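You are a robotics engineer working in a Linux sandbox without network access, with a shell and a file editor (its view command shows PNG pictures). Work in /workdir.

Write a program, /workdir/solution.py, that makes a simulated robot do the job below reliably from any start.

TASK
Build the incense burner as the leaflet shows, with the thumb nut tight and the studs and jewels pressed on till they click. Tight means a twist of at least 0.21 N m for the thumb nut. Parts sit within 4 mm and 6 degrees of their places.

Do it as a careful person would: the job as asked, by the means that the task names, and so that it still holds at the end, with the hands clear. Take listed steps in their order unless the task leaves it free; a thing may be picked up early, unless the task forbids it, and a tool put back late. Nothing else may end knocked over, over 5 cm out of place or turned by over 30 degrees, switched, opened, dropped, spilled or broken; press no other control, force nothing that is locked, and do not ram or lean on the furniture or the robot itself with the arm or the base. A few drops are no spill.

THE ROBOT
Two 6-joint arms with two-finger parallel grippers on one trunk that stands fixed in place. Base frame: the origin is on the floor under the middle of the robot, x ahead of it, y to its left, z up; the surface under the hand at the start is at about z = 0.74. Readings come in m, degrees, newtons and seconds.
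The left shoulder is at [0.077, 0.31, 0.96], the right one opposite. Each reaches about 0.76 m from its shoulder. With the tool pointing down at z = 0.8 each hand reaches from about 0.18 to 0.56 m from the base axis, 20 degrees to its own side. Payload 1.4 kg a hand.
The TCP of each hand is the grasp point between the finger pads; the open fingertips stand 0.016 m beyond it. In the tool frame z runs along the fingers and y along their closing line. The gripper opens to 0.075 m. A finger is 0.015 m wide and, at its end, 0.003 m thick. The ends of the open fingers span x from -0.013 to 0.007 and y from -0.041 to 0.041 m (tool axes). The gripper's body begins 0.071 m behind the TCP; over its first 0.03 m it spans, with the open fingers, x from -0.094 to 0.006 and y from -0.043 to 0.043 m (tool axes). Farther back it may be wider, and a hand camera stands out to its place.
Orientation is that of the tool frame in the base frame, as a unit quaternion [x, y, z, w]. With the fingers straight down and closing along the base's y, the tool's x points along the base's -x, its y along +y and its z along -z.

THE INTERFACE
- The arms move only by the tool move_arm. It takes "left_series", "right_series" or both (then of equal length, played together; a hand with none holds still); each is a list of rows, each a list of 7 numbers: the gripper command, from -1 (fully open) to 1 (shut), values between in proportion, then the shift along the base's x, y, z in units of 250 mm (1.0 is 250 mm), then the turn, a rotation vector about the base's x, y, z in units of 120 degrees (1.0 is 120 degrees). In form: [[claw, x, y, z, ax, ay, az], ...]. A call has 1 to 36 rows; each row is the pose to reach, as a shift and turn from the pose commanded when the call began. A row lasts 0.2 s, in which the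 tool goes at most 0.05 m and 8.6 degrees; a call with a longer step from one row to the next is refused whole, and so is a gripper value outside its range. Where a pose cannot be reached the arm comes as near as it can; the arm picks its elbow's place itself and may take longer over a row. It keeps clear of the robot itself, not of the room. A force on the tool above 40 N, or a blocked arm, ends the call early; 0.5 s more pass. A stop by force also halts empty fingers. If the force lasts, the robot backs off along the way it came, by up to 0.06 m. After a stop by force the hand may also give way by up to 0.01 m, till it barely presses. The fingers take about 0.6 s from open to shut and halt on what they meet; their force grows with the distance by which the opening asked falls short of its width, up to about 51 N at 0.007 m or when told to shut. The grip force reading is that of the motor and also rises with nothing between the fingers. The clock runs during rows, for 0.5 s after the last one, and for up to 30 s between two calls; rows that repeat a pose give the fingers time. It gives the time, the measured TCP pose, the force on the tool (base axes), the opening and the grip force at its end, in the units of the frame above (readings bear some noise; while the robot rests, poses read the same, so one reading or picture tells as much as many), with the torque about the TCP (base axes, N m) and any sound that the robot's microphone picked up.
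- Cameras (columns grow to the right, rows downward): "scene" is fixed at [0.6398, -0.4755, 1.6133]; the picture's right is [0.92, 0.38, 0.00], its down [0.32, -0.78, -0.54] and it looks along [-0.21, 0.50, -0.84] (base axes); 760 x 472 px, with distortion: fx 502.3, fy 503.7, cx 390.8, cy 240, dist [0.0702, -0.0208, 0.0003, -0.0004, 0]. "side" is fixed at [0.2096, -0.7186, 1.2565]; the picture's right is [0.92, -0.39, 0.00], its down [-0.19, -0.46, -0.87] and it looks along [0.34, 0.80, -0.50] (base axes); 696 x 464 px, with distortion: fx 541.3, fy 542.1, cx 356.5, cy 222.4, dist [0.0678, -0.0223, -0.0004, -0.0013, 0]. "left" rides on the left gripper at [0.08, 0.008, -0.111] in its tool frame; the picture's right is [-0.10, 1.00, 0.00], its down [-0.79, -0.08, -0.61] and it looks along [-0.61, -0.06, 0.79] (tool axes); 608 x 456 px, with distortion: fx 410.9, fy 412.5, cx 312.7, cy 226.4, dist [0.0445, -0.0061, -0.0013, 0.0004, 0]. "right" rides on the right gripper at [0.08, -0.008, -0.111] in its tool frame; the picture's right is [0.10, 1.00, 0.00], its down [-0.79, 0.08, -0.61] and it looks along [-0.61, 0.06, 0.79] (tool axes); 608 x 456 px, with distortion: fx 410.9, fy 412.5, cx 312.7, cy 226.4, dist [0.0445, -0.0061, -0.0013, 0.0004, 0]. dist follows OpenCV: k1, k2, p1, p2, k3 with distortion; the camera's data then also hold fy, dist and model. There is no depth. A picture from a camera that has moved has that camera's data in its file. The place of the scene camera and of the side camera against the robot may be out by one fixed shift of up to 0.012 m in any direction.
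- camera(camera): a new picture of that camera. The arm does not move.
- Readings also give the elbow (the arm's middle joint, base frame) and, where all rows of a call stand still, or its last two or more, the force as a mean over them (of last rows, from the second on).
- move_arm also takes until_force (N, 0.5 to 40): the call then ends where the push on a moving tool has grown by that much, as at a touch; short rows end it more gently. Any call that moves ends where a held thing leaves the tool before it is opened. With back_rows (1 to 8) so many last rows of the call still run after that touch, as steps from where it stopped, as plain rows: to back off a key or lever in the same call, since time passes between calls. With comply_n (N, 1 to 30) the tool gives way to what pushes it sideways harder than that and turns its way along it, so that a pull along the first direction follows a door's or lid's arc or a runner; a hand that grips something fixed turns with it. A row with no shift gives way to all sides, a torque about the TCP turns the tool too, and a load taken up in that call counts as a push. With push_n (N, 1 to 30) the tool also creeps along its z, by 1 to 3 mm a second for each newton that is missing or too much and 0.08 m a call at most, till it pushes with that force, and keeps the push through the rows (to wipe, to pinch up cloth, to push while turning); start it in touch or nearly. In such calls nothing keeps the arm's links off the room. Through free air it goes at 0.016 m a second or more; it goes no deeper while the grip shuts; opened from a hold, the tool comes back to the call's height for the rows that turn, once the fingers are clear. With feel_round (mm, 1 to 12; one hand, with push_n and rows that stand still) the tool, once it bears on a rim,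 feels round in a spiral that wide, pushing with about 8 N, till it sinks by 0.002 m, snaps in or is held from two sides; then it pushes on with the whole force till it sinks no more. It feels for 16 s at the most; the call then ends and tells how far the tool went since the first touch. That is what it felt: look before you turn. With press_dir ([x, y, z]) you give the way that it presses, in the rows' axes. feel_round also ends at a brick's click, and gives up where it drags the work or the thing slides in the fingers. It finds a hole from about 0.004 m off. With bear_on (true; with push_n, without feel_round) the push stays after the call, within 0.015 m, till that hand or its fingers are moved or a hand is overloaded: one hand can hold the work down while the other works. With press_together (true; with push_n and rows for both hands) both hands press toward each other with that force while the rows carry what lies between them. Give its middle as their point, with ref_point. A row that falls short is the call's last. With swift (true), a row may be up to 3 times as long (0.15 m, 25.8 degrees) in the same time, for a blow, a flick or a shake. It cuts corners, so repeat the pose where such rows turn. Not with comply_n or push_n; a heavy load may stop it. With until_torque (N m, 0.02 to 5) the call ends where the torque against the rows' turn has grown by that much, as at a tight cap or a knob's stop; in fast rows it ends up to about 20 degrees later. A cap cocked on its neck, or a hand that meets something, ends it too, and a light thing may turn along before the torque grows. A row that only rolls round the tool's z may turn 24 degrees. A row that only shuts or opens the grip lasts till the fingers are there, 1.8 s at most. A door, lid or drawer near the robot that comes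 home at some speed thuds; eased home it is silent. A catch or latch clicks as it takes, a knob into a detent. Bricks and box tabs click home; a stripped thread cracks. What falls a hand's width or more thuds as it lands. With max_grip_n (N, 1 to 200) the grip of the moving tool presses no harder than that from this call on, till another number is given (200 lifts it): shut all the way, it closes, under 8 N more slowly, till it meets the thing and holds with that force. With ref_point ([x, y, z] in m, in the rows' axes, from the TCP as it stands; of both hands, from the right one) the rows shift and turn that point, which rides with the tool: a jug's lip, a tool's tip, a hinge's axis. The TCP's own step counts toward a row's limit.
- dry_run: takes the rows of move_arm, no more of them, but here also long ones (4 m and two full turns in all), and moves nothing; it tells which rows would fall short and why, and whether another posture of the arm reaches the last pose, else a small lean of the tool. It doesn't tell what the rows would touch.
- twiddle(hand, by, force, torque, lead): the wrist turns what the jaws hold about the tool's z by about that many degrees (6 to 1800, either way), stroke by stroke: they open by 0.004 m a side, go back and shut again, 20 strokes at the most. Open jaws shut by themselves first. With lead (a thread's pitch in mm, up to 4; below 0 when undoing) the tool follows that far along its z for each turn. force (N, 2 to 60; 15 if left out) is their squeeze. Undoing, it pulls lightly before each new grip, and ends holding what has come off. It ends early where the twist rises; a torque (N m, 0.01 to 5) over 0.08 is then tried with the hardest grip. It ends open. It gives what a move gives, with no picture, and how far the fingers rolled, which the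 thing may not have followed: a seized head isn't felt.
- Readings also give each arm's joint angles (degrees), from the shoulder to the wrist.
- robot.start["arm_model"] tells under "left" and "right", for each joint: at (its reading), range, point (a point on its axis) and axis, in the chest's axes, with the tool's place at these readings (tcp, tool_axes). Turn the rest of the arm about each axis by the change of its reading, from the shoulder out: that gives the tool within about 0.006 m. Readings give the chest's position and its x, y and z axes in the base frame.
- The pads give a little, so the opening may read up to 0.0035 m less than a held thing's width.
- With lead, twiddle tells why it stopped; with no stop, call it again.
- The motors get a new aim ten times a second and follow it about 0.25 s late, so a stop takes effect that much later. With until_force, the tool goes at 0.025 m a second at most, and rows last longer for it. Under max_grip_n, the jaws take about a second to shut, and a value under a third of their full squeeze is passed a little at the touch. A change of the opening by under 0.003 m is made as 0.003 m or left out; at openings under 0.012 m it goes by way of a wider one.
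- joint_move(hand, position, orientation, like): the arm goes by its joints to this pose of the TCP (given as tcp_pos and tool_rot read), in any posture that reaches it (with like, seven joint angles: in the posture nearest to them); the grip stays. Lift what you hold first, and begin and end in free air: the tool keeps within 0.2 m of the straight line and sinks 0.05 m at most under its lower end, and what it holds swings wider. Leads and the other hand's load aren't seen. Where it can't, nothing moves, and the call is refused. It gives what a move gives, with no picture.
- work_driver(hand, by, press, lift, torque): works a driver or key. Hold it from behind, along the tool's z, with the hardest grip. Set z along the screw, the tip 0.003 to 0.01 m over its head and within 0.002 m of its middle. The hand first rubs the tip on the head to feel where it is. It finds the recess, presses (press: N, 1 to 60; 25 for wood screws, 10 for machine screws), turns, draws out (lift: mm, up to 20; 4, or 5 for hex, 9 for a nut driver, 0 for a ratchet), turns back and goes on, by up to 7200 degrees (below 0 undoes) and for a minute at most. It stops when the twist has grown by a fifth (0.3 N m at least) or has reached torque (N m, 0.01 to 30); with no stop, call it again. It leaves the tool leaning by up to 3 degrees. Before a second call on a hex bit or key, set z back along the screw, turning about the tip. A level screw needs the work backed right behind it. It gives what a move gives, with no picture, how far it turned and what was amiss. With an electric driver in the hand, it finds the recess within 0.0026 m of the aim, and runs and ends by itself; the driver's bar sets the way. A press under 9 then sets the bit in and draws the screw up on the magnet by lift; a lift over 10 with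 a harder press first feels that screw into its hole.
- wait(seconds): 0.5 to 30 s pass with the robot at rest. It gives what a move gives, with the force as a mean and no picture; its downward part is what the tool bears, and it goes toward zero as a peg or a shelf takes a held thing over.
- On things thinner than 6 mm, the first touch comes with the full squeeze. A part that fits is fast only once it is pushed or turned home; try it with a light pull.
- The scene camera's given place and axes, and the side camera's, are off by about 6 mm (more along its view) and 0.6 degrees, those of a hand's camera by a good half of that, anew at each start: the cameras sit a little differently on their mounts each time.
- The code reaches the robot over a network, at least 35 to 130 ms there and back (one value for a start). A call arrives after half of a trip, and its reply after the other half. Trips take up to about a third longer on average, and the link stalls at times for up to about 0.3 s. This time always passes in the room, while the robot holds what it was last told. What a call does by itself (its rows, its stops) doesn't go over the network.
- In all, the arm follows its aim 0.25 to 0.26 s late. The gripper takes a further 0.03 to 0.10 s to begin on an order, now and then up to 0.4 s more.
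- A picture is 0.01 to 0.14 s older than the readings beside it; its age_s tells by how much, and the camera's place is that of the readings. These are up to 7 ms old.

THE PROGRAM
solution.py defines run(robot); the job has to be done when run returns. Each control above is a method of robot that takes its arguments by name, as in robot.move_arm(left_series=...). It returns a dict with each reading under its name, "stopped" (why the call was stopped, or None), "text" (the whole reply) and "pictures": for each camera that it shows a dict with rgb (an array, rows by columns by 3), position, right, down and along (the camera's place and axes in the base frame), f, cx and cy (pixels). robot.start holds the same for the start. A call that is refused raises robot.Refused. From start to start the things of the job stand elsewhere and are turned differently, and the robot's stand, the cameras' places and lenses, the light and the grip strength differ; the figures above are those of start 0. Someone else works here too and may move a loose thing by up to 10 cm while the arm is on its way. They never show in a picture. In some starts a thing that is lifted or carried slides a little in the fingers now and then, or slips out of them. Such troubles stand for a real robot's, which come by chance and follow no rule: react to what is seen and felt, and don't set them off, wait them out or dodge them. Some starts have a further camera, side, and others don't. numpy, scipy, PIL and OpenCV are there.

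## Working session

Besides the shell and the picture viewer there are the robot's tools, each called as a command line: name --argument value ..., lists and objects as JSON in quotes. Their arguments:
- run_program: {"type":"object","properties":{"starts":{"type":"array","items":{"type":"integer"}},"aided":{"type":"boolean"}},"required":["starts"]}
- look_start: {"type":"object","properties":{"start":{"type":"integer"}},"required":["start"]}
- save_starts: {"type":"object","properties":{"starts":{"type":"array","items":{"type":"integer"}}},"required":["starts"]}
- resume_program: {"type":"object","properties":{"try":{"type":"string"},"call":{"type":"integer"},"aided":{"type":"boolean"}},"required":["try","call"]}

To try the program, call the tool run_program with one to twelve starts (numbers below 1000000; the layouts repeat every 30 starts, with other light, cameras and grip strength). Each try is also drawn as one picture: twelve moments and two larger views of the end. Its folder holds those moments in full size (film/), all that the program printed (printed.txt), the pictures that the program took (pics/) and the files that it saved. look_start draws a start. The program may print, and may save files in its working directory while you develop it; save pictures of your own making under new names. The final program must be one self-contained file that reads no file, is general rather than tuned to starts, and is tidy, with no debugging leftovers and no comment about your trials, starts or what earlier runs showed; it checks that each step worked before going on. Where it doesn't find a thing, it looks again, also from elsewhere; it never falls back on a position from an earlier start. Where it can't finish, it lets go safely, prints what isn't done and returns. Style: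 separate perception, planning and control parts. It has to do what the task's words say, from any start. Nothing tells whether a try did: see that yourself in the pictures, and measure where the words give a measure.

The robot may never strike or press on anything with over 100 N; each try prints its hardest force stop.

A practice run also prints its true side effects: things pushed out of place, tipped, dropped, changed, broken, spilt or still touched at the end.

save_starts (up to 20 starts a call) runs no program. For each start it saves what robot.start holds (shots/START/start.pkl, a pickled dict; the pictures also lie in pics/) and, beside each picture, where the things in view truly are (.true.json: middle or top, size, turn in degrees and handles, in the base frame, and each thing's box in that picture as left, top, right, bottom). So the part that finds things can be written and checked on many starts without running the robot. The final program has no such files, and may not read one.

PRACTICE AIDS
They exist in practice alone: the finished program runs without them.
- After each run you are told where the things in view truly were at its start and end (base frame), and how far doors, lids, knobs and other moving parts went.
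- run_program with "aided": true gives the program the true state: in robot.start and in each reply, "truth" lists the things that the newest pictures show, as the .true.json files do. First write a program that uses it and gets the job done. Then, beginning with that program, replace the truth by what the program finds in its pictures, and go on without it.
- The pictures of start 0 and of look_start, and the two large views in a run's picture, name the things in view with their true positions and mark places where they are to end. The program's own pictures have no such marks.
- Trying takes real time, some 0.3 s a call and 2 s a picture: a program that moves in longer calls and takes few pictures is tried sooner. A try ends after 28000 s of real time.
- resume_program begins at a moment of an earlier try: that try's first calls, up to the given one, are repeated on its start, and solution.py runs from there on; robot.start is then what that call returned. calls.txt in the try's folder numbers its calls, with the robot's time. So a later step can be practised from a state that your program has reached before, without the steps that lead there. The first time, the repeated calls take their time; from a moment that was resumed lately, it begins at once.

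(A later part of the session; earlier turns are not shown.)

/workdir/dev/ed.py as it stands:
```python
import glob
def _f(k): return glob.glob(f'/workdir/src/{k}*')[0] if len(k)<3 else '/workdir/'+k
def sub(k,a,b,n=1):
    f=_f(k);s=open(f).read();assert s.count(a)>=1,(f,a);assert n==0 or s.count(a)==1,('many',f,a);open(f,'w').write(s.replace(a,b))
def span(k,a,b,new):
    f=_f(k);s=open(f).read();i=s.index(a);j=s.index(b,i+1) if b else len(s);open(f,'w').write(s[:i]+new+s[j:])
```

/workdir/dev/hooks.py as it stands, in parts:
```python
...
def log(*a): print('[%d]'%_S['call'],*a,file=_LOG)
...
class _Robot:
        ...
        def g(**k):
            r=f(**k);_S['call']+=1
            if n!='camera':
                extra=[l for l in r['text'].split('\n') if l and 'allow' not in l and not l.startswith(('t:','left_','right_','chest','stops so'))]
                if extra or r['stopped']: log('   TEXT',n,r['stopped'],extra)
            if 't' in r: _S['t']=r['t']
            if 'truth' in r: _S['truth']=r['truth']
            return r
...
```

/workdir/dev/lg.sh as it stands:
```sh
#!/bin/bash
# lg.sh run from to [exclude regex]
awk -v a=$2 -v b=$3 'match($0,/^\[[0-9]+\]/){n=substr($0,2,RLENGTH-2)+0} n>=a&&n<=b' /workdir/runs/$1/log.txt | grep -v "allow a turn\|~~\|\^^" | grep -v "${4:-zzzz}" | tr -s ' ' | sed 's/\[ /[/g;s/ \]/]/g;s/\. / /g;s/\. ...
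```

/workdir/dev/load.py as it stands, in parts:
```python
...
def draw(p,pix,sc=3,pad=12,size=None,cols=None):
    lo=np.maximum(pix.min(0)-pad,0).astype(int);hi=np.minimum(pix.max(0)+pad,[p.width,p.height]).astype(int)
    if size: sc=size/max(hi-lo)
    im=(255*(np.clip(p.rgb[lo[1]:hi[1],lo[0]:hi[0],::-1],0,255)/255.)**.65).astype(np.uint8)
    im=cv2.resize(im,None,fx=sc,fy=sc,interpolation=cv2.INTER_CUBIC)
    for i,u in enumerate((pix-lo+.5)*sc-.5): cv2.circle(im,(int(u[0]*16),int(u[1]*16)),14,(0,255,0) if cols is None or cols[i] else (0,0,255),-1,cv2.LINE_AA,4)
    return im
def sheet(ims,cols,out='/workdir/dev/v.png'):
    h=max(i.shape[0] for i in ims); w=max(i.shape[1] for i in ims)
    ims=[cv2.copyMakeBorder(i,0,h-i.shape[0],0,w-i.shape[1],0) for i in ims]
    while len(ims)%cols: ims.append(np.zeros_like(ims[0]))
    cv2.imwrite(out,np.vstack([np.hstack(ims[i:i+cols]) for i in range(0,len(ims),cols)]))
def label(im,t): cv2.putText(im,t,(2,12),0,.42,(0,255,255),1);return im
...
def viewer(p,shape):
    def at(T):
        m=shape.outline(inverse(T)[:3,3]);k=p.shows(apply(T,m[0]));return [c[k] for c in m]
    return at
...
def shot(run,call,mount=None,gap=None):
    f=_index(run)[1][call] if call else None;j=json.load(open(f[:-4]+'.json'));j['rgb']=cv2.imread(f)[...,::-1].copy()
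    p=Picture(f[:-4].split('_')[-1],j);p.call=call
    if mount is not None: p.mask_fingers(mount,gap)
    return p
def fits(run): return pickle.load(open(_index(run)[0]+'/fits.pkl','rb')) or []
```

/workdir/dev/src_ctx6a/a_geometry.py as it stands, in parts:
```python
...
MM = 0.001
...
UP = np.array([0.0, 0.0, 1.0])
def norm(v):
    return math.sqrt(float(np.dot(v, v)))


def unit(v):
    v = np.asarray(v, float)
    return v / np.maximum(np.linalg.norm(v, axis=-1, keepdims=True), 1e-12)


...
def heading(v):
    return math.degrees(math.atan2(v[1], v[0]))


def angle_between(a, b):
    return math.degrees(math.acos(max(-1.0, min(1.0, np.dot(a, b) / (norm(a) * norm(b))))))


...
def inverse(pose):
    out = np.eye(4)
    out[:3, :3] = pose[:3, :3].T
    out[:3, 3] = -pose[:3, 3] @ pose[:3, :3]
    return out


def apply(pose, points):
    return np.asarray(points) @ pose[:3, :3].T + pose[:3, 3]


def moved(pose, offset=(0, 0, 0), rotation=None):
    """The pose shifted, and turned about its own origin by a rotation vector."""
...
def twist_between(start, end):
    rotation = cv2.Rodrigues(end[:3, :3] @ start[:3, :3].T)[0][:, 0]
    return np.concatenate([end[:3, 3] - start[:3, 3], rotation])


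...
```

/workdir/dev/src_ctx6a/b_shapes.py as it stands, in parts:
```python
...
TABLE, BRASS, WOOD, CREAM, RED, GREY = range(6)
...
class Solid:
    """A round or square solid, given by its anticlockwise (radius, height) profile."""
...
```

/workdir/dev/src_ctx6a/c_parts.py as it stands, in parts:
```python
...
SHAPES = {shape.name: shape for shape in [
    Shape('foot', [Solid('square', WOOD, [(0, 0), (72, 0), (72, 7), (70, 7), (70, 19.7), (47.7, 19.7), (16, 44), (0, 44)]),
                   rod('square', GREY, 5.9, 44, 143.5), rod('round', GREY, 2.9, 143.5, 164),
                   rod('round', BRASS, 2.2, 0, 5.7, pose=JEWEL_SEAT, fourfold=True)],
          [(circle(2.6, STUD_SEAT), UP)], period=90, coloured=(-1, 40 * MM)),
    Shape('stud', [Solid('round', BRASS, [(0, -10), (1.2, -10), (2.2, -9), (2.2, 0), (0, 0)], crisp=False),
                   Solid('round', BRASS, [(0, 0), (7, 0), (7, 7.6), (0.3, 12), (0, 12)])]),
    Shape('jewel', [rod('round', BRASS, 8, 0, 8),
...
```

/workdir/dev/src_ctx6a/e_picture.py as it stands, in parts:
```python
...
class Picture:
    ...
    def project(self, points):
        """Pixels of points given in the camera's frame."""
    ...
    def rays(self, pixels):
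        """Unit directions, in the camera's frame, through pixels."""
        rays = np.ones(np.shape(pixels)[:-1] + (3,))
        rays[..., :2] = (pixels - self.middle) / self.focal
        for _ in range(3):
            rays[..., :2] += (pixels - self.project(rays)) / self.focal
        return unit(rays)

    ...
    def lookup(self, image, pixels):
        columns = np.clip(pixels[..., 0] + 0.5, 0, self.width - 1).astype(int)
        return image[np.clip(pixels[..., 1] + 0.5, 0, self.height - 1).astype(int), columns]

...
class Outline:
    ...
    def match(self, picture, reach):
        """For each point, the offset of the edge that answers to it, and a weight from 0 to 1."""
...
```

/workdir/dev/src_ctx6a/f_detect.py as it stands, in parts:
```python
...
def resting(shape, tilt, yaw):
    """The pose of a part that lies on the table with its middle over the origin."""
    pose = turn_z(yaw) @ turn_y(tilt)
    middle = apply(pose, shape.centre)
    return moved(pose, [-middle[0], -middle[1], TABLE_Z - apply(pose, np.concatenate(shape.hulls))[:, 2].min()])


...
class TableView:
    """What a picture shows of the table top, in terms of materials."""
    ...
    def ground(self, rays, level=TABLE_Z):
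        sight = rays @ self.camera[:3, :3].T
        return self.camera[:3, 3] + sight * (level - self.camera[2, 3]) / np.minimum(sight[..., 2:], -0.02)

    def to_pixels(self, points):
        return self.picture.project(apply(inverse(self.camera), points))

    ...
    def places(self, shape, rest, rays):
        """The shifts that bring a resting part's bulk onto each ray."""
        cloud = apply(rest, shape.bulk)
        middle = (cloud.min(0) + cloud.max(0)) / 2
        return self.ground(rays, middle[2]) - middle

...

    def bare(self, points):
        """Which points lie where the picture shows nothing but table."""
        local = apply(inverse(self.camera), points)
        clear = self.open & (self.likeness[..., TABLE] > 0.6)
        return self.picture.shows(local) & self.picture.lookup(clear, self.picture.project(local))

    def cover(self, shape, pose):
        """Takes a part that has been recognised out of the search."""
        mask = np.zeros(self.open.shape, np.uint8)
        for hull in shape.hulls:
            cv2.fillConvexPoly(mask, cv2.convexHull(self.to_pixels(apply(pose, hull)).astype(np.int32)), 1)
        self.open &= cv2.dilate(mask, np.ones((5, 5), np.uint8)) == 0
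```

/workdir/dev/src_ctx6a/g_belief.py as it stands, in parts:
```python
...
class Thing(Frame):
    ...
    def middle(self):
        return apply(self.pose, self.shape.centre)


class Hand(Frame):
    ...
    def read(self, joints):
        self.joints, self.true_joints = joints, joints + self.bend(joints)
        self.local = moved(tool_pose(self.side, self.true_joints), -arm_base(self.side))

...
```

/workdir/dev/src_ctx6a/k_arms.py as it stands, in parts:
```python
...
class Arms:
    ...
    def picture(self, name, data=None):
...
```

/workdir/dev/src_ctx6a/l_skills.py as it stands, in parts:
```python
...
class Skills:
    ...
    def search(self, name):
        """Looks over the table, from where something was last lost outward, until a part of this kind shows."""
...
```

```bash
cd /workdir && cat > dev/t19.py <<'E'
exec(open('/workdir/dev/load.py').read())
np.set_printoptions(precision=1)
for s in (137,133,134):
    M=pickle.load(open(f'runs/028_start{s}/moves.pkl','rb'))
    idx=[i for i,m in enumerate(M) if m[6]=='set_gap'][-5::2]
    for i in idx:
        side,a0,r0,a1,r1,n,f,F=M[i-1];g=M[i];u=M[i+1]
        print(s,'lead',(a0-r0)[:3,3]/MM,np.degrees(twist_between(r0,a0)[3:]),'relax moved',(r1-r0)[:3,3]/MM,'open moved',(g[4]-g[2])[:3,3]/MM,'up',(u[4]-u[2])[:3,3]/MM)
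E
python dev/t19.py
```

```text
137 lead [-0.3 -2.1 -5.9] [ 0.5  0.5 -0.3] relax moved [1.1 1.3 4.8] open moved [1.2 1.5 3.2] up [ 3.3  3.3 55.2]
137 lead [-4.6 -2.5 -9.7] [ 0.1  1.4 -0.6] relax moved [2.  3.8 7.1] open moved [0.3 0.  0.1] up [ 2.8  3.1 55.8]
137 lead [-1.1 -2.6 -6.9] [ 0.4  0.7 -0.3] relax moved [1.4 2.3 4.9] open moved [-0.1  0.1  0.1] up [ 2.6  2.5 30.9]
133 lead [-0.1  1.1  2. ] [ 0.3 -0.2  0. ] relax moved [-0.5 -0.3 -1.6] open moved [1.  0.2 1.1] up [-1.3 -1.3 56.4]
133 lead [0.1 0.  0.2] [ 0.2 -0.   0.1] relax moved [ 0.3  0.1 -0.5] open moved [0. 0. 0.] up [ 0.   0.6 51.2]
133 lead [ 1.   0.7 -3.9] [-0.1 -0.1 -0. ] relax moved [ 0.  -0.1  0.2] open moved [ 0.   0.1 -0.4] up [-0.2 -0.1 28.6]
134 lead [-1.2  3.7  3.3] [0.4 0.  0.3] relax moved [ 0.4 -0.7 -0.5] open moved [ 0.3 -0.3 -0.7] up [ 1.  -1.6 57.3]
134 lead [-0.6  1.3 -0.2] [ 0.1  0.  -0.5] relax moved [ 0.8 -0.7 -0.7] open moved [ 0.4 -0.1  0.5] up [ 1.7 -0.8 51.3]
134 lead [-0.7  1.8 -6.5] [ 0.1  0.  -0.1] relax moved [ 1.1 -1.2  7.3] open moved [0.8 0.  0. ] up [ 2.9 -2.  30. ]
```

```bash
cd /workdir && N=90 W=120 bash dev/lg.sh 028_start135 405 504 "fit left\|fit right\|nudge\|lean\|sink\|hover"
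```

```text
[405] look jewel AT [0.8 -0.8 17.4 0.1 -0.4 0] F [0.4, 3.9, 0.0]
[410] look jewel AT [-0.2 -6.7 -0.1 -0 0.3 -0] F [-2.9, -1.0, 3.3]
[410] bears_on_gate jewel AT [-0.1 -6.7 -0 -0 0.3 0] F [-2.9, -1.0, 3.3]
[415] look jewel AT [0.7 0.3 3.2 14.2 -5.5 0] F [0.0, 1.0, 0.1]
[420] look jewel AT [0.2 -0.4 -3.7 -1.3 -0.1 0] F [-1.8, -0.1, 6.0]
[427] look jewel AT [0.1 -4.7 -6.1 -25 5.5 0] F [-1.6, -2.0, 4.8]
[427] ## SETBACK the jewel has missed its seat
[429] ## fit jewel right cost 0.7 tilt -6 [67 48 89 36 -37 -12]
[431] look jewel AT [-1.6 -0.9 13.1 -13.7 4.2 0] F [-0.1, -1.6, 0.2]
[436] look jewel AT [7.4 -9.3 -9.4 -0.6 -0.2 0] F [0.6, 0.3, 0.2]
[440] look jewel AT [1.4 0.2 5.6 -0.4 0.2 -0] F [1.0, 1.1, -1.8]
[451] rub jewel AT [6 -2.5 -9.8 -0.4 -0.1 -0] F [-0.3, -1.1, 0.1]
[453] look jewel AT [11.8 -10 -14.4 -1.7 -0.7 0] F [-1.0, 1.6, 3.3]
[457] look jewel AT [0 0.4 4 0.1 0.1 -0] F [0.7, 1.0, -1.2]
[461] rub jewel AT [4.7 -3.5 -6.4 -0.7 -0.2 0] F [-1.4, -4.2, 0.0]
[463] look jewel AT [12.1 -9.9 -14.1 -2 -0.7 -0] F [-0.2, -1.7, 0.7]
[468] look jewel AT [-0.2 -0.7 5.7 -0.3 0.1 -0] F [1.0, 0.4, -0.4]
[474] rub jewel AT [6.6 -2.5 -10.2 -0.8 -0.5 -0] F [-1.5, -6.1, 1.1]
[476] look jewel AT [5.8 -4.2 -10.7 -0.9 -0.4 0] F [-0.3, 0.0, 3.5]
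[476] bears_on_gate jewel AT [6 -2 -0.1 -1 -0.5 -0] F [-0.3, 0.0, 3.5]
[481] look jewel AT [-0.5 -3.2 0.9 -1.8 0.5 -0] F [0.8, 4.7, 0.0]
[486] look jewel AT [1.5 -1.8 -6.7 -0.4 -0.2 -0] F [-1.2, -0.9, 6.4]
[493] look jewel AT [1.7 -1.2 -10.6 -0.8 -0.2 -0] F [-2.0, -1.4, 3.3]
[496] gap r 23.8 -> 24.4 0.0
[504] ## SETBACK the jewel is not on its seat
[504] ## move jewel left cost 0.9 tilt 15 [419 217 746] to [369 82 771] 
```

```bash
cd /workdir && cat > dev/z.py <<'E'
# z.py cols run:calls  -> zoom around the fingertips
import sys
exec(open('/workdir/dev/load.py').read())
ims=[];R=int(os.environ.get('R',70));S=int(os.environ.get('S',250))
for a in sys.argv[2:]:
    run,items=a.split(':')
    for c in items.split(','):
        p=shot(run,int(c));u,v=int(p.middle[0]),int(p.middle[1])+int(os.environ.get('DV',-35))
        im=cv2.resize((255*(np.clip(p.rgb[v-R:v+R,u-R:u+R,::-1],0,255)/255)**.7).astype(np.uint8)[::-1,::-1],(S,S),interpolation=cv2.INTER_CUBIC)
        ims.append(label(im,run+' '+c))
sheet(ims,int(sys.argv[1]))
E
python dev/z.py 5 028s135:405,410,415,420,427,431,436,440,453,457; N=40 W=120 bash dev/lg.sh 028_start135 410 440 "foot\|nudge\|sink\|hover\|look"
```

```text
[410] fit right jewel n181 sup 0.52 surprise 0.7 [0.2 0.1 -0.3 -0.1 0.1 -0.1]
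[410] fit right jewel n176 sup 0.62 surprise 2.4 [1.4 0.7 -2.5 -10.3 5.2 -7.8]
[410] bears_on_gate jewel AT [-0.1 -6.7 -0 -0 0.3 0] F [-2.9, -1.0, 3.3]
[411] lean [-0 0 0] F [0.1, -1.0, 0.8]
[415] fit right jewel n181 sup 0.50 surprise 0.7 [0.1 -0 -0.2 -0.1 0 -0.1]
[415] fit right jewel n184 sup 0.61 surprise 2.3 [1 0 -2.1 -11.2 5.7 -8.5]
[418] lean [0.8 -0 -2.9] F [-0.4, 1.3, 1.3]
[419] lean [1.9 -0 -6.7] F [-1.8, -0.1, 6.0]
[420] fit right jewel n183 sup 0.62 surprise 0.9 [0.6 0.8 -0.3 0.5 -0.2 0.4]
[420] fit right jewel n195 sup 0.69 surprise 1.8 [-0.1 0.6 0.9 9.7 -4.7 7.2]
[421] lean [3.9 -0 -13.5] F [-2.9, -0.9, 12.8]
[422] lean [5.1 -0 -17.8] F [-4.8, -0.9, 16.5]
[423] lean [6.3 -0 -22.1] F [-5.3, -1.8, 21.4]
[424] lean [7.6 -0.1 -26.4] F [-5.7, -0.5, 25.9]
[425] lean [8.8 -0.1 -30.8] F [-5.9, -0.8, 27.9]
[426] lean [1.1 -0 -3.8] F [-1.6, -2.0, 4.8]
[427] fit right jewel n136 sup 0.48 surprise 2.6 [-0.2 -0.2 0.9 0.2 0.1 0.2]
[427] fit right jewel n143 sup 0.59 surprise 3.1 [-0.2 5.6 2.4 19.2 -6.1 14]
[427] ## SETBACK the jewel has missed its seat
[428] lean [0 0 0] F [0.8, 0.2, -0.2]
[429] ## fit jewel right cost 0.7 tilt -6 [67 48 89 36 -37 -12]
[431] fit right jewel n166 sup 0.60 surprise 3.0 [3.5 3.2 -3.3 4.5 -1.6 3.3]
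[431] fit right jewel n154 sup 0.69 surprise 2.1 [2.6 3.2 -2 11 -4.4 8.2]
[435] lean [0.8 -0 -2.9] F [0.6, 0.3, 0.2]
[436] fit right jewel n119 sup 0.67 surprise 0.4 [0.1 0.1 -0.3 -0.1 -0 -0.1]
[436] fit right jewel n125 sup 0.73 surprise 1.2 [-1.2 -0.6 0.9 -1.8 1.1 -1.3]
[437] lean [-0 0 0] F [-0.4, 0.6, -0.3]
[440] fit right jewel n149 sup 0.68 surprise 0.5 [0.2 0.1 -0.3 0.4 -0.3 0.3]
[440] fit right jewel n139 sup 0.74 surprise 0.3 [-0.1 0.1 0.2 1.2 -0.7 0.9]
```

View /workdir/dev/v.png

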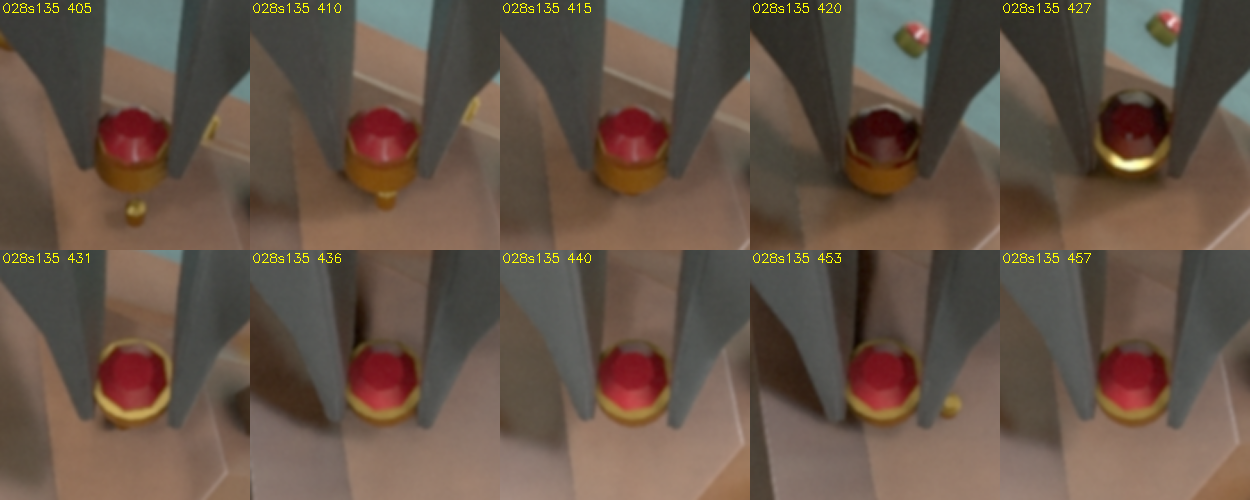

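```bash
cd /workdir && cat > dev/t20.py <<'E'
exec(open('/workdir/dev/load.py').read())
import collections
ims=[];st=collections.defaultdict(list)
for s in range(130,138):
    run='028s%d'%s;F=fits(run)
    for f in F:
        if f[8]: st[f[2]].append(f[4])
    J=[f for f in F if f[2]=='jewel' and f[8]]
    for f in (J[2::max(len(J)//2,1)][:2] if J else []):
        p=shot(run,f[0],f[5],f[6]);m=viewer(p,SHAPES['jewel'])(f[3])
        ims.append(label(draw(p,p.project(apply(f[3],m[0])),size=200,pad=7)[::-1,::-1].copy(),'%s %d %.2f'%(s,f[0],f[4])))
sheet(ims[:12],6)
for k,v in st.items(): print(k,len(v),np.percentile(v,[5,25,50,75,95]))
E
python dev/t20.py; sed -n 75,190p src/e_picture.py
```

```text
band 93 [0.64 0.69 0.72 0.76 0.8 ]
nut 42 [0.54 0.57 0.65 0.67 0.71]
foot 21 [0.68 0.71 0.72 0.75 0.77]
stud 238 [0.68 0.76 0.8  0.84 0.9 ]
jewel 268 [0.53 0.63 0.69 0.72 0.78]
bead 42 [0.7  0.74 0.76 0.78 0.79]
neck 42 [0.54 0.61 0.65 0.67 0.71]
capital 31 [0.66 0.69 0.76 0.8  0.82]
washer 33 [0.61 0.66 0.7  0.75 0.77]
body 38 [0.53 0.57 0.58 0.59 0.6 ]
liner 29 [0.63 0.65 0.68 0.7  0.73]
grate 29 [0.49 0.58 0.61 0.68 0.72]
lid 27 [0.6  0.64 0.68 0.73 0.75]
        """Contrast across edges, at offsets along their normals; a change of hue counts extra."""
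        step = offsets[1] - offsets[0]
        pad = max(1, round(1 / step))
        reach = offsets[0] + step * np.arange(-pad, len(offsets) + pad)
        sideways = normals[:, ::-1] * [1, -1]
        line = (pixels[:, None] + normals[:, None] * reach[:, None]).astype(np.float32)
        colour = sum(cv2.remap(self.rgb, line + (sideways[:, None] * k).astype(np.float32), None, cv2.INTER_LINEAR,
                               borderMode=cv2.BORDER_REPLICATE) for k in (-1.2, 0, 1.2)) / 3
        return contrast(colour[:, :-2 * pad], colour[:, 2 * pad:], colour.mean((1, 2))[:, None])


def contrast(before, after, brightness):
    change, hue = after - before, unit(after + before + 4)
    lighter = np.einsum('...k,...k->...', change, hue)
    other = np.maximum(np.einsum('...k,...k->...', change, change) - lighter ** 2, 0)
    return np.sqrt(lighter ** 2 + 12 * other) / (brightness + 30)


class Outline:
    """Edge points of a model, as a picture should show them, and how they move with the model's pose."""

    def __init__(self, picture, pose, points, tangents, outward):
        placed = apply(pose, points)
        self.pixels = picture.project(placed)
        slopes = (picture.project(placed[:, None] + np.eye(3) * 1e-5) - self.pixels[:, None]) / 1e-5
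        along = unit(np.einsum('nk,nkj->nj', tangents @ pose[:3, :3].T, slopes))
        self.normals = along[:, ::-1] * [1, -1]
        by_shift = np.einsum('nkj,nj->nk', slopes, self.normals)
        swelling = np.sign(np.einsum('nk,nk->n', by_shift, outward @ pose[:3, :3].T))
        self.jacobian = np.column_stack([by_shift, np.cross(placed - pose[:3, 3], by_shift), swelling])

    def match(self, picture, reach):
        """For each point, the offset of the edge that answers to it, and a weight from 0 to 1."""
        offsets = np.arange(-reach - 1, reach + 1.01, 0.5)
        strength = picture.edge_strength(self.pixels, self.normals, offsets)
        left, middle, right = strength[:, :-2], strength[:, 1:-1], strength[:, 2:]
        peaks = middle * ((middle >= left) & (middle > right))
        best = (peaks / (peaks + 0.5) * np.exp(-0.5 * (offsets[1:-1] / (0.6 * reach)) ** 2)).argmax(1)
        a, b, c, peak = (v[np.arange(len(best)), best] for v in (left, middle, right, peaks))
        between = np.clip(0.5 * (a - c) / np.minimum(a - 2 * b + c, -1e-9), -0.5, 0.5)
        return offsets[1:-1][best] + 0.5 * between, peak ** 2 / (peak ** 2 + 0.15 ** 2)


class Fit:
    """A pose in a camera's frame at which a model's outline lies on the picture's edges."""

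    INDEPENDENT_POINTS = 30
    PIXEL_NOISE = 0.5
    SWELLING = 0.35

    def __init__(self, picture, outline_at, start, prior, covariance, reaches=(7, 5, 3, 2, 2)):
        self.pose, self.support, self.count = start, 0.0, 0
        self.information, self.pull = np.zeros((6, 6)), np.zeros(6)
        stiffness = np.zeros((7, 7))
        stiffness[:6, :6], stiffness[6, 6] = np.linalg.inv(covariance), self.SWELLING ** -2
        swelling = 0.0
        for number, reach in enumerate(reaches):
            if number in (0, len(reaches) - 2):
                model = outline_at(self.pose)
                self.count = len(model[0])
            if self.count < 12:
                return
            self.outline = Outline(picture, self.pose, *model)
            offsets, weights = self.outline.match(picture, reach)
            jacobian = self.outline.jacobian
            away = np.append(twist_between(prior, self.pose), 0)
            step = np.append(np.zeros(6), swelling)
            share = min(1.0, self.INDEPENDENT_POINTS / (weights.sum() + 1e-6)) / self.PIXEL_NOISE ** 2
            for scale in (reach / 2, reach / 3, reach / 4):
                misses = offsets - jacobian @ step
                trust = share * weights / (1 + (misses / scale) ** 2)
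                normal, pull = jacobian.T @ (jacobian * trust[:, None]), jacobian.T @ (offsets * trust)
                step = np.linalg.solve(normal + stiffness, pull - stiffness @ away)
            self.pose, swelling = twisted(self.pose, step[:6]), step[6]
        self.misses, self.weights = offsets - jacobian @ step, weights
        self.support = float(np.mean(weights * np.exp(-0.5 * (self.misses / 0.9) ** 2)))
        coupling = normal[:6, 6] / (normal[6, 6] + stiffness[6, 6])
        self.information = normal[:6, :6] - np.outer(coupling, normal[6, :6])
        self.pull = pull[:6] - coupling * pull[6] - self.information @ step[:6]
        away = twist_between(prior, self.pose)
        self.surprise = math.sqrt(away @ stiffness[:6, :6] @ away)
        self.merit = self.support - 0.003 * self.surprise ** 2


def edge_maps(picture, low, high, tolerance):
    """For eight edge directions, how well a patch of the picture shows such an edge near each pixel."""
    patch = picture.rgb[low[1]:high[1], low[0]:high[0]]
    hue = unit(patch + 2).astype(np.float32)
    slopes = [cv2.Sobel(patch, cv2.CV_32F, *order, scale=0.25) for order in ((1, 0), (0, 1))]
    lighter = [np.einsum('ijk,ijk->ij', s, hue) for s in slopes]
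    scale = (cv2.blur(patch, (9, 9)).mean(2) + 30) ** 2
    xx, xy, yy = ((12 * np.einsum('ijk,ijk->ij', slopes[i], slopes[j]) - 11 * lighter[i] * lighter[j]) / scale
                  for i, j in ((0, 0), (0, 1), (1, 1)))
    power = np.sqrt((xx - yy) ** 2 + 4 * xy ** 2) + 1e-9
    clear = power / (power + 0.15 ** 2)
    window = np.ones((2 * int(tolerance / 2) + 1,) * 2, np.uint8)
    maps = np.zeros((8, patch.shape[0] + 2, patch.shape[1] + 2), np.float32)
    for k in range(8):
        agreement = ((xx - yy) * math.cos(k * math.pi / 4) + 2 * xy * math.sin(k * math.pi / 4)) / power
        near = cv2.dilate(clear * np.maximum(agreement, 0) ** 3, window)
        maps[k, 1:-1, 1:-1] = cv2.GaussianBlur(near, (0, 0), 0.5 * tolerance)
    return maps


def search_outline(picture, model, pose, covariance, wanted=3, sigmas=3.0):
    """Poses, within the prior's spread, at which the model's outline lies best on edges."""
    picked = np.linspace(0, len(model[0]) - 1, min(len(model[0]), 90)).astype(int)
    points, tangents, outward = (column[picked] for column in model)
    outline = Outline(picture, pose, points, tangents, outward)
    root = np.linalg.cholesky(covariance)
    flow = np.stack([picture.project(apply(twisted(pose, 0.01 * twist), points)) - outline.pixels
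                     for twist in root.T], -1) / 0.01
    _, singular, basis = np.linalg.svd(flow.mean(0))
    sliding, bending = basis[:2], basis[2:]
    _, amplitude, mix = np.linalg.svd((flow @ bending.T).reshape(-1, 4) / math.sqrt(len(points)), False)
    bending = mix @ bending
```

View /workdir/dev/v.png

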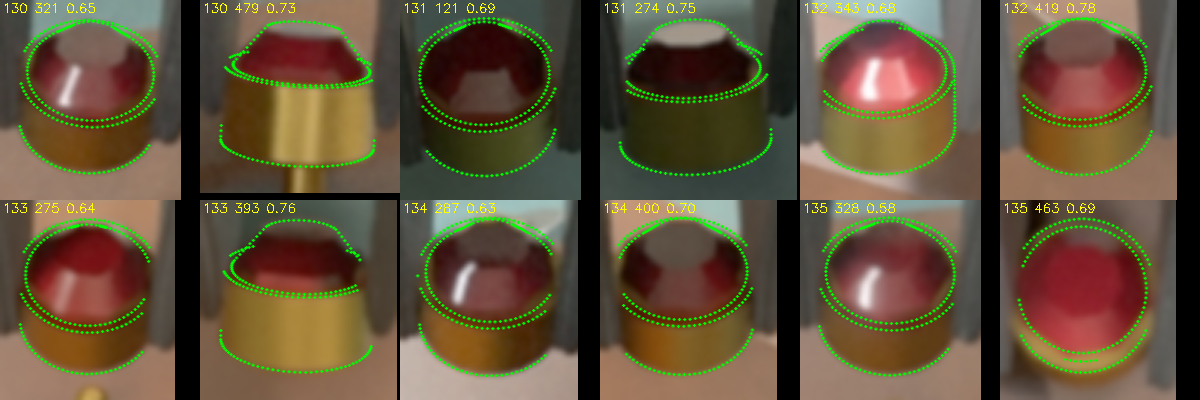

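```bash
cd /workdir && cat > dev/ups.py <<'E'
import re,sys,glob
for f in sorted(glob.glob('runs/%s*/log.txt'%sys.argv[1])):
    last=None;out=[];ctx=''
    for l in open(f):
        if '## move' in l: ctx='T'
        if re.search(r'gap . (0.0|75.0) ->',l): ctx='H'
        m=re.match(r'\[(\d+)\] +fit (\w+) (\w+) n(\d+) sup ([\d.]+) surprise ([\d.]+) \[(.*)\]',l)
        if not m: continue
        merit=float(m[5])-.003*float(m[6])**2
        if last and last[0]==m.group(1,3) and merit>max(last[1],.4)+.07+3/int(m[4]):
            t=[float(x) for x in m[7].split()];n=lambda v:sum(x*x for x in v)**.5
            out.append('%s %s%s %.2f>%.2f %.0fmm %.0fd'%(m[1],ctx,m[3],last[1],merit,n(t[:3]),n(t[3:])))
        last=m.group(1,3),merit
    print(f[10:18],' | '.join(out))
E
python dev/ups.py 028; for a in "130 495 575" "137 520 552"; do set -- $a; N=40 W=100 bash dev/lg.sh 028_start$1 $2 $3 "fit left\|fit right\|nudge\|lean\|sink\|hover\|rub\|bears"; done
```

```text
tart130/ 189 Tstud 0.53>0.67 1mm 12d | 194 Hstud 0.64>0.81 6mm 11d | 228 Hstud 0.62>0.81 2mm 5d | 242 Tstud 0.38>0.54 2mm 7d | 250 Tstud 0.32>0.56 11mm 10d | 465 Hjewel 0.61>0.70 8mm 1d | 586 Hjewel 0.54>0.66 9mm 3d | 698 Hbead 0.68>0.82 1mm 3d | 779 Hcapital 0.30>0.67 3mm 1d | 874 Hnut 0.48>0.62 5mm 2d | 1097 Hbody 0.31>0.53 3mm 1d
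tart131/ 100 Hstud 0.64>0.81 5mm 7d | 326 Hjewel 0.66>0.79 7mm 1d | 444 Tband 0.17>0.73 11mm 0d | 509 Tcapital 0.37>0.78 8mm 0d | 541 Hwasher 0.60>0.70 8mm 1d | 898 Hlid 0.64>0.77 3mm 1d
tart132/ 276 Tstud 0.64>0.78 1mm 13d | 321 Hstud 0.65>0.80 1mm 5d | 539 Hbead 0.65>0.81 1mm 3d
tart133/ 49 Tstud 0.40>0.71 1mm 19d | 103 Tstud 0.34>0.53 4mm 12d | 240 Hstud 0.62>0.80 1mm 8d | 261 Tstud 0.17>0.71 10mm 9d | 491 Hjewel 0.54>0.65 8mm 1d | 656 Hcapital 0.25>0.78 5mm 2d | 692 Hwasher 0.61>0.72 0mm 5d | 1039 Hlid 0.64>0.74 4mm 0d
tart134/ 171 Tstud 0.61>0.71 2mm 16d | 322 Hjewel 0.53>0.63 1mm 3d | 660 Hwasher 0.59>0.73 3mm 2d | 955 Hgrate 0.46>0.69 1mm 3d
tart135/ 158 Tstud 0.68>0.78 2mm 11d | 240 Hstud 0.67>0.82 5mm 5d | 307 Hstud 0.57>0.81 1mm 6d | 415 Hjewel 0.50>0.59 2mm 15d | 427 Hjewel 0.46>0.56 6mm 25d | 431 Hjewel 0.57>0.68 5mm 14d | 481 Hjewel 0.63>0.72 5mm 1d | 546 Hjewel 0.63>0.74 4mm 5d | 573 Hjewel 0.51>0.66 2mm 8d | 583 Hjewel 0.49>0.64 3mm 11d
tart136/ 29 Tstud 0.39>0.55 2mm 10d
tart137/ 29 Tstud 0.69>0.79 2mm 5d | 127 Hstud 0.68>0.81 0mm 5d | 192 Tstud 0.62>0.75 2mm 9d | 493 Hjewel 0.44>0.62 4mm 14d | 499 Hjewel 0.52>0.79 1mm 10d | 519 Hjewel 0.50>0.67 7mm 2d | 531 Hjewel 0.48>0.68 19mm 0d | 555 Hfoot 0.30>0.55 11mm 4d | 721 Hneck 0.49>0.59 1mm 2d
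[498] look jewel AT [-1.8 0.7 1.1 0.4 0.7 -0] F [-0.4, -0.2, -2.2]
[506] look jewel AT [1 1.2 0.2 -0.3 -0.3 -0] F [-0.1, 2.1, 6.2]
[510] look jewel AT [-0.3 1.9 2.6 0.2 0.4 0] F [0.6, 0.8, 0.4]
[519] look jewel AT [0.8 -0 0.1 0.1 -0.8 -0] F [-0.3, 4.3, 6.1]
[523] look jewel AT [-1.2 -0.7 3.3 0.2 0 -0] F [0.2, 3.0, 0.9]
[535] look jewel AT [0.6 1.5 0.1 -0.1 -0.5 0] F [-0.7, 0.3, 5.7]
[539] look jewel AT [-0.2 1.4 3.1 0.4 0.2 -0] F [-2.3, -6.1, 0.2]
[548] look jewel AT [0.7 2 -0.1 0.1 -0.4 0] F [-0.9, 1.2, 6.3]
[552] look jewel AT [0.7 1.3 2.1 0.5 0.3 0] F [-1.5, -2.7, -0.3]
[561] look jewel AT [0.4 0.4 -0.1 -0.1 -0.7 0] F [-0.6, 2.6, 5.9]
[565] look jewel AT [-0.9 -0.6 3.6 0.1 0.1 -0] F [-0.5, -0.9, 1.0]
[572] look jewel AT [1.6 -0 -0.1 -0.4 -0.4 0] F [-0.2, 3.7, 7.5]
[574] ## SETBACK the jewel does not find its way in
[575] ## fit jewel right cost 0.6 tilt 43 [59 60 60 47 -24 1]
[526] look jewel AT [2.3 -6.4 -5.2 -1.3 -1.3 0] F [2.0, -0.7, 4.4]
[531] look jewel AT [7.8 -16.4 1.4 0.2 0.2 -0] F [-2.9, 2.5, 1.1]
[544] look jewel AT [1.7 -3 -4.1 1.1 0.4 -0] F [0.9, -0.8, 5.8]
[549] TEXT move_arm stopped in row 7 (left hand): the arm was blocked; the commanded pose is now the
[549] ## SETBACK the left arm was stopped (stopped in row 7 (left hand): the arm was blocked; the co
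[551] look jewel AT [-1.2 -9 -5.2 1.1 1.1 -0] F [1.0, 0.1, 7.3]
[551] ## SETBACK the jewel has missed its seat
```

```bash
cd /workdir && for a in "130 779 capital" "130 1097 body" "133 656 capital" "130 874 nut" "130 194 stud" "135 240 stud" "137 499 jewel" "137 531 jewel" "134 955 grate"; do set -- $a; echo $1 $(grep "^\[$2\].*fit .* $3" runs/028_start$1/log.txt | tail -1 | tr -s ' ') "|" $(awk -v b=$2 'match($0,/^\[[0-9]+\]/){n=substr($0,2,RLENGTH-2)+0} n<=b&&/##/{l=$0} END{print l}' runs/028_start$1/log.txt | cut -c1-60); done; N=40 W=110 bash dev/lg.sh 028_start130 815 827 "nudge\|lean\|sink\|hover\|rub\|bears\|foot\|capital"; python dev/z.py 5 028s130:455,460,465,479,498,506,519,535,561,572 2>&1 | tail -1; grep "look jewel" runs/028_start130/log.txt | sed -n 14,20p | cut -c1-90
```

```text
130 [779] fit left capital n197 sup 0.67 surprise 1.0 [-0.1 -0.7 -2.9 -1.2 -0. 0.2] | [775] ## fit capital left cost 0.4 tilt 36 [-31. 17. 108.
130 [1097] fit right body n159 sup 0.53 surprise 0.9 [-0.1 0.5 -2.6 0.3 0.3 -0.3] | [1094] ## fit body right cost 0.2 tilt 30 [ 48. 22. 86. 4
133 [656] fit left capital n191 sup 0.79 surprise 1.6 [-0.4 -0.1 -4.6 0. -2. 0.1] | [653] ## fit capital left cost 0.2 tilt 15 [-44. 38. 74.
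130 [874] fit left nut n130 sup 0.63 surprise 1.8 [ 1.1 2.9 3.5 -1.3 0.8 0. ] | [871] ## fit nut left cost 0.7 tilt 1 [-44. 35. 75. 68.
130 [194] fit right stud n60 sup 0.83 surprise 2.7 [ 4.6 3.6 0.9 -5.2 9.6 -0.7] | [184] ## move stud right cost 5.6 tilt -10 [ 337. -196. 749
135 [240] fit left stud n84 sup 0.83 surprise 1.7 [ 1.9 -3.4 -3.5 -3.3 -3.2 0. ] | [237] ## fit stud left cost 0.9 tilt 14 [-51. 37. 103. 29.
137 [499] fit left jewel n99 sup 0.80 surprise 1.7 [ 0.6 -1. -0.5 -5.6 -6.6 4.4] | [480] ## fit jewel left cost 1.0 tilt 50 [-41. 67. 52. 34
137 [531] fit left jewel n137 sup 0.76 surprise 5.3 [ 4.4 -17. -6.1 0. -0.2 -0. ] | [480] ## fit jewel left cost 1.0 tilt 50 [-41. 67. 52. 34
134 [955] fit right grate n20 sup 0.69 surprise 0.8 [ 0. 0.4 -0.8 2.4 -2.1 0. ] | [943] ## fit grate right cost 0.4 tilt 30 [50. 35. 66. 49. -
[816] gap l 33.8 -> 33.7 0.1
[818] fit left washer n199 sup 0.62 surprise 1.4 [-0.5 -0.5 -0.2 -0.1 0.2 0]
[818] ## DONE washer [-0.6 -0.4 -0.1 0.2 0.1 0] cpu 129
[818] ## move nut left cost 0.5 tilt 0 [422 219 747] to [375 60 892] 
[820] fit left nut n178 sup 0.60 surprise 1.3 [-0.1 3.1 -0.4 0.3 -0.1 0]
[820] fit left nut n178 sup 0.60 surprise 0.6 [-0.2 3.1 -0.3 0.1 -0.1 -0]
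[822] fit left nut n178 sup 0.52 surprise 0.8 [-0.2 -0.6 -0.2 0 -0.1 -0]
[822] fit left nut n179 sup 0.50 surprise 0.4 [-0.1 -0.6 -0.3 -0.1 -0.1 -0]
[824] gap l 0.0 -> 27.7 49.6
[825] fit left nut n158 sup 0.56 surprise 0.6 [0.3 -0 0.2 -0.2 -0.5 -0]
[825] fit left nut n156 sup 0.57 surprise 0.2 [0.4 -0 0.2 -0.2 -0.8 -0]
[826] TEXT move_arm stopped in row 5 (left hand): the held thing left the tool; the commanded pose is now the 
[826] ## SETBACK the left arm was stopped (stopped in row 5 (left hand): the held thing left the tool; the com
KeyError: 460
[420]     look jewel AT [ 2.5 -3.8  0.8 -0.  -0.1 -0. ] F [6.0, -1.1, 2.2]
[425]     look jewel AT [-0.  -1.   2.3  0.3  0.7  0. ] F [-0.4, -0.5, -0.1]
[435]     look jewel AT [ 3.  -0.8 -5.  -0.5  0.3 -0. ] F [2.0, 0.6, 6.2]
[455]     look jewel AT [ 5.5 -2.  20.   0.2 -1.1  0. ] F [-1.1, -1.3, 0.8]
[461]     look jewel AT [ 2.  -1.3 -3.9  0.3 -0.4 -0. ] F [-1.3, 0.0, 0.7]
[465]     look jewel AT [ 4.  -5.   2.  -0.9  0.8 -0. ] F [-1.8, -4.6, -0.7]
[479]     look jewel AT [ 1.9 -0.2  0.6 -0.5 -0.5 -0. ] F [0.0, 3.2, 8.3]
```

```bash
cd /workdir && cat > dev/gate.py <<'E'
import re,sys,glob
for f in sorted(glob.glob('runs/%s*/log.txt'%sys.argv[1])):
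    out=[]
    for l in open(f):
        m=re.match(r'\[(\d+)\] ## fit (\w+) (\w).*tilt (-?\d+)',l)
        if m: on=m[2] in sys.argv[2:];out+=['\n %s %s t%s:'%(m[1],m[2][0],m[4])]*on
        m=re.match(r'\[(\d+)\] +(look|bears_on_gate) \w+ AT \[(.*?)\]',l)
        if m and on:
            v=[float(x) for x in m[3].split()][:3]
            if m[2]=='look':
                last=v
                if v[2]<1.5 or 'touch' in state: out.append('(%.0f %.0f %.1f)'%tuple(v))
            else:
                d=((v[0]-last[0])**2+(v[1]-last[1])**2)**.5;out.append('G%.0f'%d)
            state=''
        if 'lean' in l: state='touch' if not re.search(r'lean \[ ?-?0\. +-?0\. +-?0\.\]',l) else ''
        elif 'state' not in globals(): state=''
        if 'heard: snap' in l and on: out.append('SNAP')
    print(f[10:18],''.join(out).replace('-0 ','0 ')[:int(900)])
E
python dev/gate.py 028 jewel
```

```text
tart130/ 
 319 j t9:(2 -4 1.7)G1(1 3 -0.4)G0(1 1 -0.4)G0(0 1 -4.2)SNAP
 376 j t5:(2 -7 0.3)G0(0 0 -4.7)SNAP
 413 j t28:(2 -4 0.8)G1(3 -1 -5.0)SNAP
 453 j t43:(2 -1 -3.9)G11(2 0 0.6)G2(0 0 1.2)G3(-2 1 1.1)(1 1 0.2)G1(1 0 0.1)G0(1 2 0.1)G0(1 2 -0.1)G0(0 0 -0.1)G0(2 0 -0.1)G0
 575 j t43:(4 -3 -5.1)G14(4 -7 1.4)(3 0 0.9)G2(1 0 0.7)(3 -1 -1.1)G3(1 0 -3.8)SNAP
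tart131/ 
 160 j t4:(-3 -4 0.1)G0(2 1 0.1)G0(0 1 -1.8)(0 0 -5.4)SNAP
 232 j t4:(0 -6 0.9)G1(0 -1 -5.0)SNAP
 276 j t33:(0 -4 2.1)G4(4 -1 -2.4)SNAP
 314 j t50:(1 -1 -3.1)G12(0 2 -0.2)G1(0 2 -3.5)SNAP
tart132/ 
 340 j t18:(0 -5 0.5)G1(2 1 -5.3)SNAP
 377 j t-6:(0 -7 0.7)G0(1 0 -5.0)SNAP
 417 j t9:(1 -6 2.3)G2(1 -1 -4.4)SNAP
 454 j t23:(1 -5 0.6)G1(2 -1 -4.8)SNAP
tart133/ 
 273 j t5:(2 -4 0.8)G1(1 1 -1.1)G1(0 0 -4.2)SNAP
 318 j t27:(2 -4 0.1)G0(3 -1 -1.8)SNAP
 354 j t33:(1 -4 0.8)G1(3 0 -5.0)SNAP
 389 j t37:(0 -6 0.6)G1(1 2 0.1)G0(1 2 -0.0)G0(5 6 0.0)G0(0 1 -0.2)G0(6 4 -0.0)G0(3 4 -0.2)G0(4 -2 -5.3)G11(8 -1 1.2)(2 -1 -4.2)SNAP
tart134/ 
 285 j t9:(0 -4 0.9)G1(2 1 -0.0)G0(0 1 -2.0)(-1 1 -5.2)SNAP
 359 j t9:(1 -6 0.9)G1(0 -1 -1.7)SNAP
 397 j t9:(0 -5 1.2)G1(1 -1 -5.0)SNAP
 435 j t27:(1 -4 1.3)G2(0 1 0.2)G0(2 1 -0.2)G0(3 -1 -5.3)SNAP
tart135/ 
 326 j t8:(2 -4 1.5)G1(0 2 -1.6)G1(2 2 1.3)G1(3 -2 0.1)G0(0 1 -5.1)SNAP
 402 j t4:(0 -7 -0.1)G0(0 0 -3.7)(0 -5 -6.1)
 429 j t-6:(7 -9 -9.4)(12 -10 -14.4)(12 -10 -14.1)(6 -4 -10.7)G2(0 -3 0.9)(2 -2 -6.7)(2 -1 -10.6)
 513 j t12:(0 -6 0.6)G1(1 -1 -4.9)SNAP
 546 j t36:(1 -6 -0.0)G0(0 1 -0.1)G0(-2 2 0.1)G0(4 -1 -5.2)SNAP
tart136/ 
tart137/ 
 314 j t9:(2 -5 0.5)G0(2 0 -1.1)G1(1 0 -0.6)G1(0 0 -3.2)SNAP
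 385 j t18:(2 -4 1.6)G2(1 2 -5.1)SNAP
 445 j t9:(1 -3 1.0)G1(0 1 -5.1)SNAP
 480 j t50:(2 -2 -4.1)G15(-2 -5 -4.8)G20(-4 5 0.8)(3 5 -5.4)G23(2 -4 -0.5)(2 -6 -5.2)G19(8 -16 1.4)(2 -3 -4.1)(-1 -9 -5.2)
 553 j t53:(2 -4 1.2)G5(3 1 0.8)G3(1 -3 -4.4)SNAP
```

```bash
cd /workdir && python dev/gate.py 028 stud nut | tr -d '\n' | sed 's/tart/\n/g;s/SNAP/!/g'
```

```text
130/  106 s t33:(3 -7 -0.5)G1(1 -1 -3.1)! 159 s t31:(-1 -7 -0.8)G1(-2 0 -3.2)! 210 s t20:(2 -5 -1.7)G2(1 3 -4.2)! 871 n t1:(-2 -5 -0.3)G0(-2 1 -6.7)
131/  573 n t-2:(0 -3 -0.5)G0(0 1 -6.8)
132/  107 s t33:(2 -5 -0.5)G1(1 0 -3.2)! 157 s t31:(-1 -4 -0.2)G0(0 1 -3.1)! 209 s t-10:(-1 -4 -2.6)G1(-1 1 -0.4)G0(-2 3 -0.1)G0(-2 2 -0.2)G0(0 0 -4.0)! 300 s t4:(1 -3 -3.2)G2(0 0 -4.3)!
133/  72 s t34:(2 -8 -0.4)G1(1 0 -3.2)! 163 s t34:(1 -6 -0.7)G1(0 0 -3.6)! 219 s t-1:(-1 -3 -1.7)G1(0 1 -4.7)! 717 n t0:(0 -6 0.6)G0(0 -2 -7.0)
134/  85 s t29:(0 -4 -0.7)G1(0 0 -3.3)! 140 s t34:(-2 -8 0.1)G0(0 0 -3.0)! 196 s t26:(1 -5 -1.0)G1(2 -1 -3.2)! 249 s t34:(0 -5 -0.1)G0(0 0 -2.8)! 673 n t-1:(-1 -5 0.5)G0(-1 0 -6.6)
135/  126 s t25:(0 -5 -1.5)G2(0 0 -3.5)! 181 s t24:(1 -7 -1.5)G2(1 0 -3.6)! 237 s t14:(0 -4 -3.4)G3(0 0 -3.3)! 290 s t19:(2 -5 -3.4)G4(2 -1 -4.0)!
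136/ 
137/  108 s t34:(1 -8 -0.5)(0 0 -4.0)! 160 s t33:(-2 -3 -0.5)G1(0 1 -2.9)! 221 s t19:(1 -5 -2.0)G2(0 0 -3.5)! 275 s t30:(0 -5 -0.8)G1(0 0 -2.8)! 856 n t1:(0 -4 0.2)G0(1 0 -6.3)
```

```bash
cd /workdir && PYTHONPATH=dev python - <<'E'
from ed import *
sub('c',"""[(0, -10), (1.2, -10), (2.2, -9), (2.2, 0), (0, 0)], crisp=False),
                   Solid('round', BRASS, [(0, 0), (7, 0), (7, 7.6), (0.3, 12), (0, 12)])]),""",
"""[(0, -9.85), (1.2, -9.85), (2.17, -8.85), (2.17, 0), (0, 0)], crisp=False),
                   Solid('round', BRASS, [(0, 0), (6.9, 0), (6.9, 7.5), (0.3, 11.8), (0, 11.8)])]),""")
sub('f','''    def bare(self, points):''','''    def silhouette(self, shape, pose, corner, size):
        mask = np.zeros(size, np.uint8)
        for hull in shape.hulls:
            corners = np.round((self.to_pixels(apply(pose, hull)) - corner) * 16).astype(np.int32)
            cv2.fillConvexPoly(mask, cv2.convexHull(corners), 1, cv2.LINE_4, 4)
        return mask

    def lies(self, shape, rests, ray):
        """For each resting pose: how well its silhouette fills the patch of colour near a ray, and on what ray."""
        pixel, distance = self.picture.project(ray), norm(self.ground(ray) - self.camera[:3, 3])
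        half = int(1.7 * self.picture.focal[0] * shape.size / distance) + 2
        slack, width = half // 3, 2 * half + 1
        patch = np.stack(np.meshgrid(*[np.arange(-half - slack, half + slack + 1)] * 2), -1) + pixel.round()
        likeness = self.picture.lookup(self.likeness, patch) * self.picture.lookup(self.open, patch)[..., None]
        stands_out = likeness[..., [solid.colour for solid in shape.solids]].max(-1) - likeness[..., TABLE]
        found = []
        for rest in rests:
            mask = self.silhouette(shape, moved(rest, self.places(shape, rest, ray)), pixel - half, (width, width))
            sums = cv2.matchTemplate(stands_out.astype(np.float32), mask.astype(np.float32), cv2.TM_CCORR)
            _, score, _, place = cv2.minMaxLoc(sums)
            found.append((score, rest, self.picture.rays(pixel.round() + place - slack)))
        return found

    def bare(self, points):''')
span('f','''        mask = np.zeros(self.open.shape, np.uint8)''',None,'''        self.open &= cv2.dilate(self.silhouette(shape, pose, 0, self.open.shape), np.ones((5, 5), np.uint8)) == 0


''')
E
cat > dev/t21.py <<'E'
exec(open('/workdir/dev/load.py').read())
ims=[];sh=SHAPES['stud']
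for s in range(130,138):
    run='028s%d'%s;F=[f for f in fits(run) if f[2]=='stud' and not f[8]]
    for f in F:
        p=shot(run,f[0],f[5],f[6]);cam=p.nominal;P=cam@f[3]
        if angle_between(P[:3,2],UP)<30 or norm(f[3][:3,3])<.16: continue
        rest0=resting(sh,145 if angle_between(P[:3,2],UP)>118 else 90,heading(P[:3,2]))
        cam=moved(cam,UP*(rest0[2,3]-P[2,3]));P=cam@f[3]
        v=TableView(p,cam,np.zeros((p.height,p.width),bool));ray=unit(apply(f[3],sh.bulk.mean(0)))
        t0=time.process_time()
        L=v.lies(sh,[rest0]+[resting(sh,t,y) for t in(145,90) for y in range(0,360,15)],ray);b=max(L,key=lambda e:e[0])
        B=inverse(cam)@moved(b[1],v.places(sh,b[1],b[2]));m=viewer(p,sh)(B);m0=viewer(p,sh)(f[3])
        a=angle_between(b[1][:3,2],rest0[:3,2])
        if a>12: ims.append(label(draw(p,np.r_[p.project(apply(B,m[0])),p.project(apply(f[3],m0[0]))],size=150,pad=7,cols=[1]*len(m[0])+[0]*len(m0[0]))[::-1,::-1].copy(),'%s %d %.0f %.2f'%(s,f[0],a,L[0][0]/b[0])))
        else: print('%.2f'%(L[0][0]/b[0]),end=' ')
print(time.process_time()-t0);sheet(ims,8)
E
python dev/t21.py
```

```text
1.00 1.00 1.00 1.00 1.00 1.00 0.99 1.00 1.00 1.00 0.99 1.00 1.00 1.00 1.00 0.99 1.00 1.00 1.00 1.00 1.00 1.00 1.00 0.99 1.00 1.00 1.00 1.00 1.00 1.00 1.00 1.00 1.00 1.00 1.00 0.99 1.00 1.00 0.057555840000000025
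```

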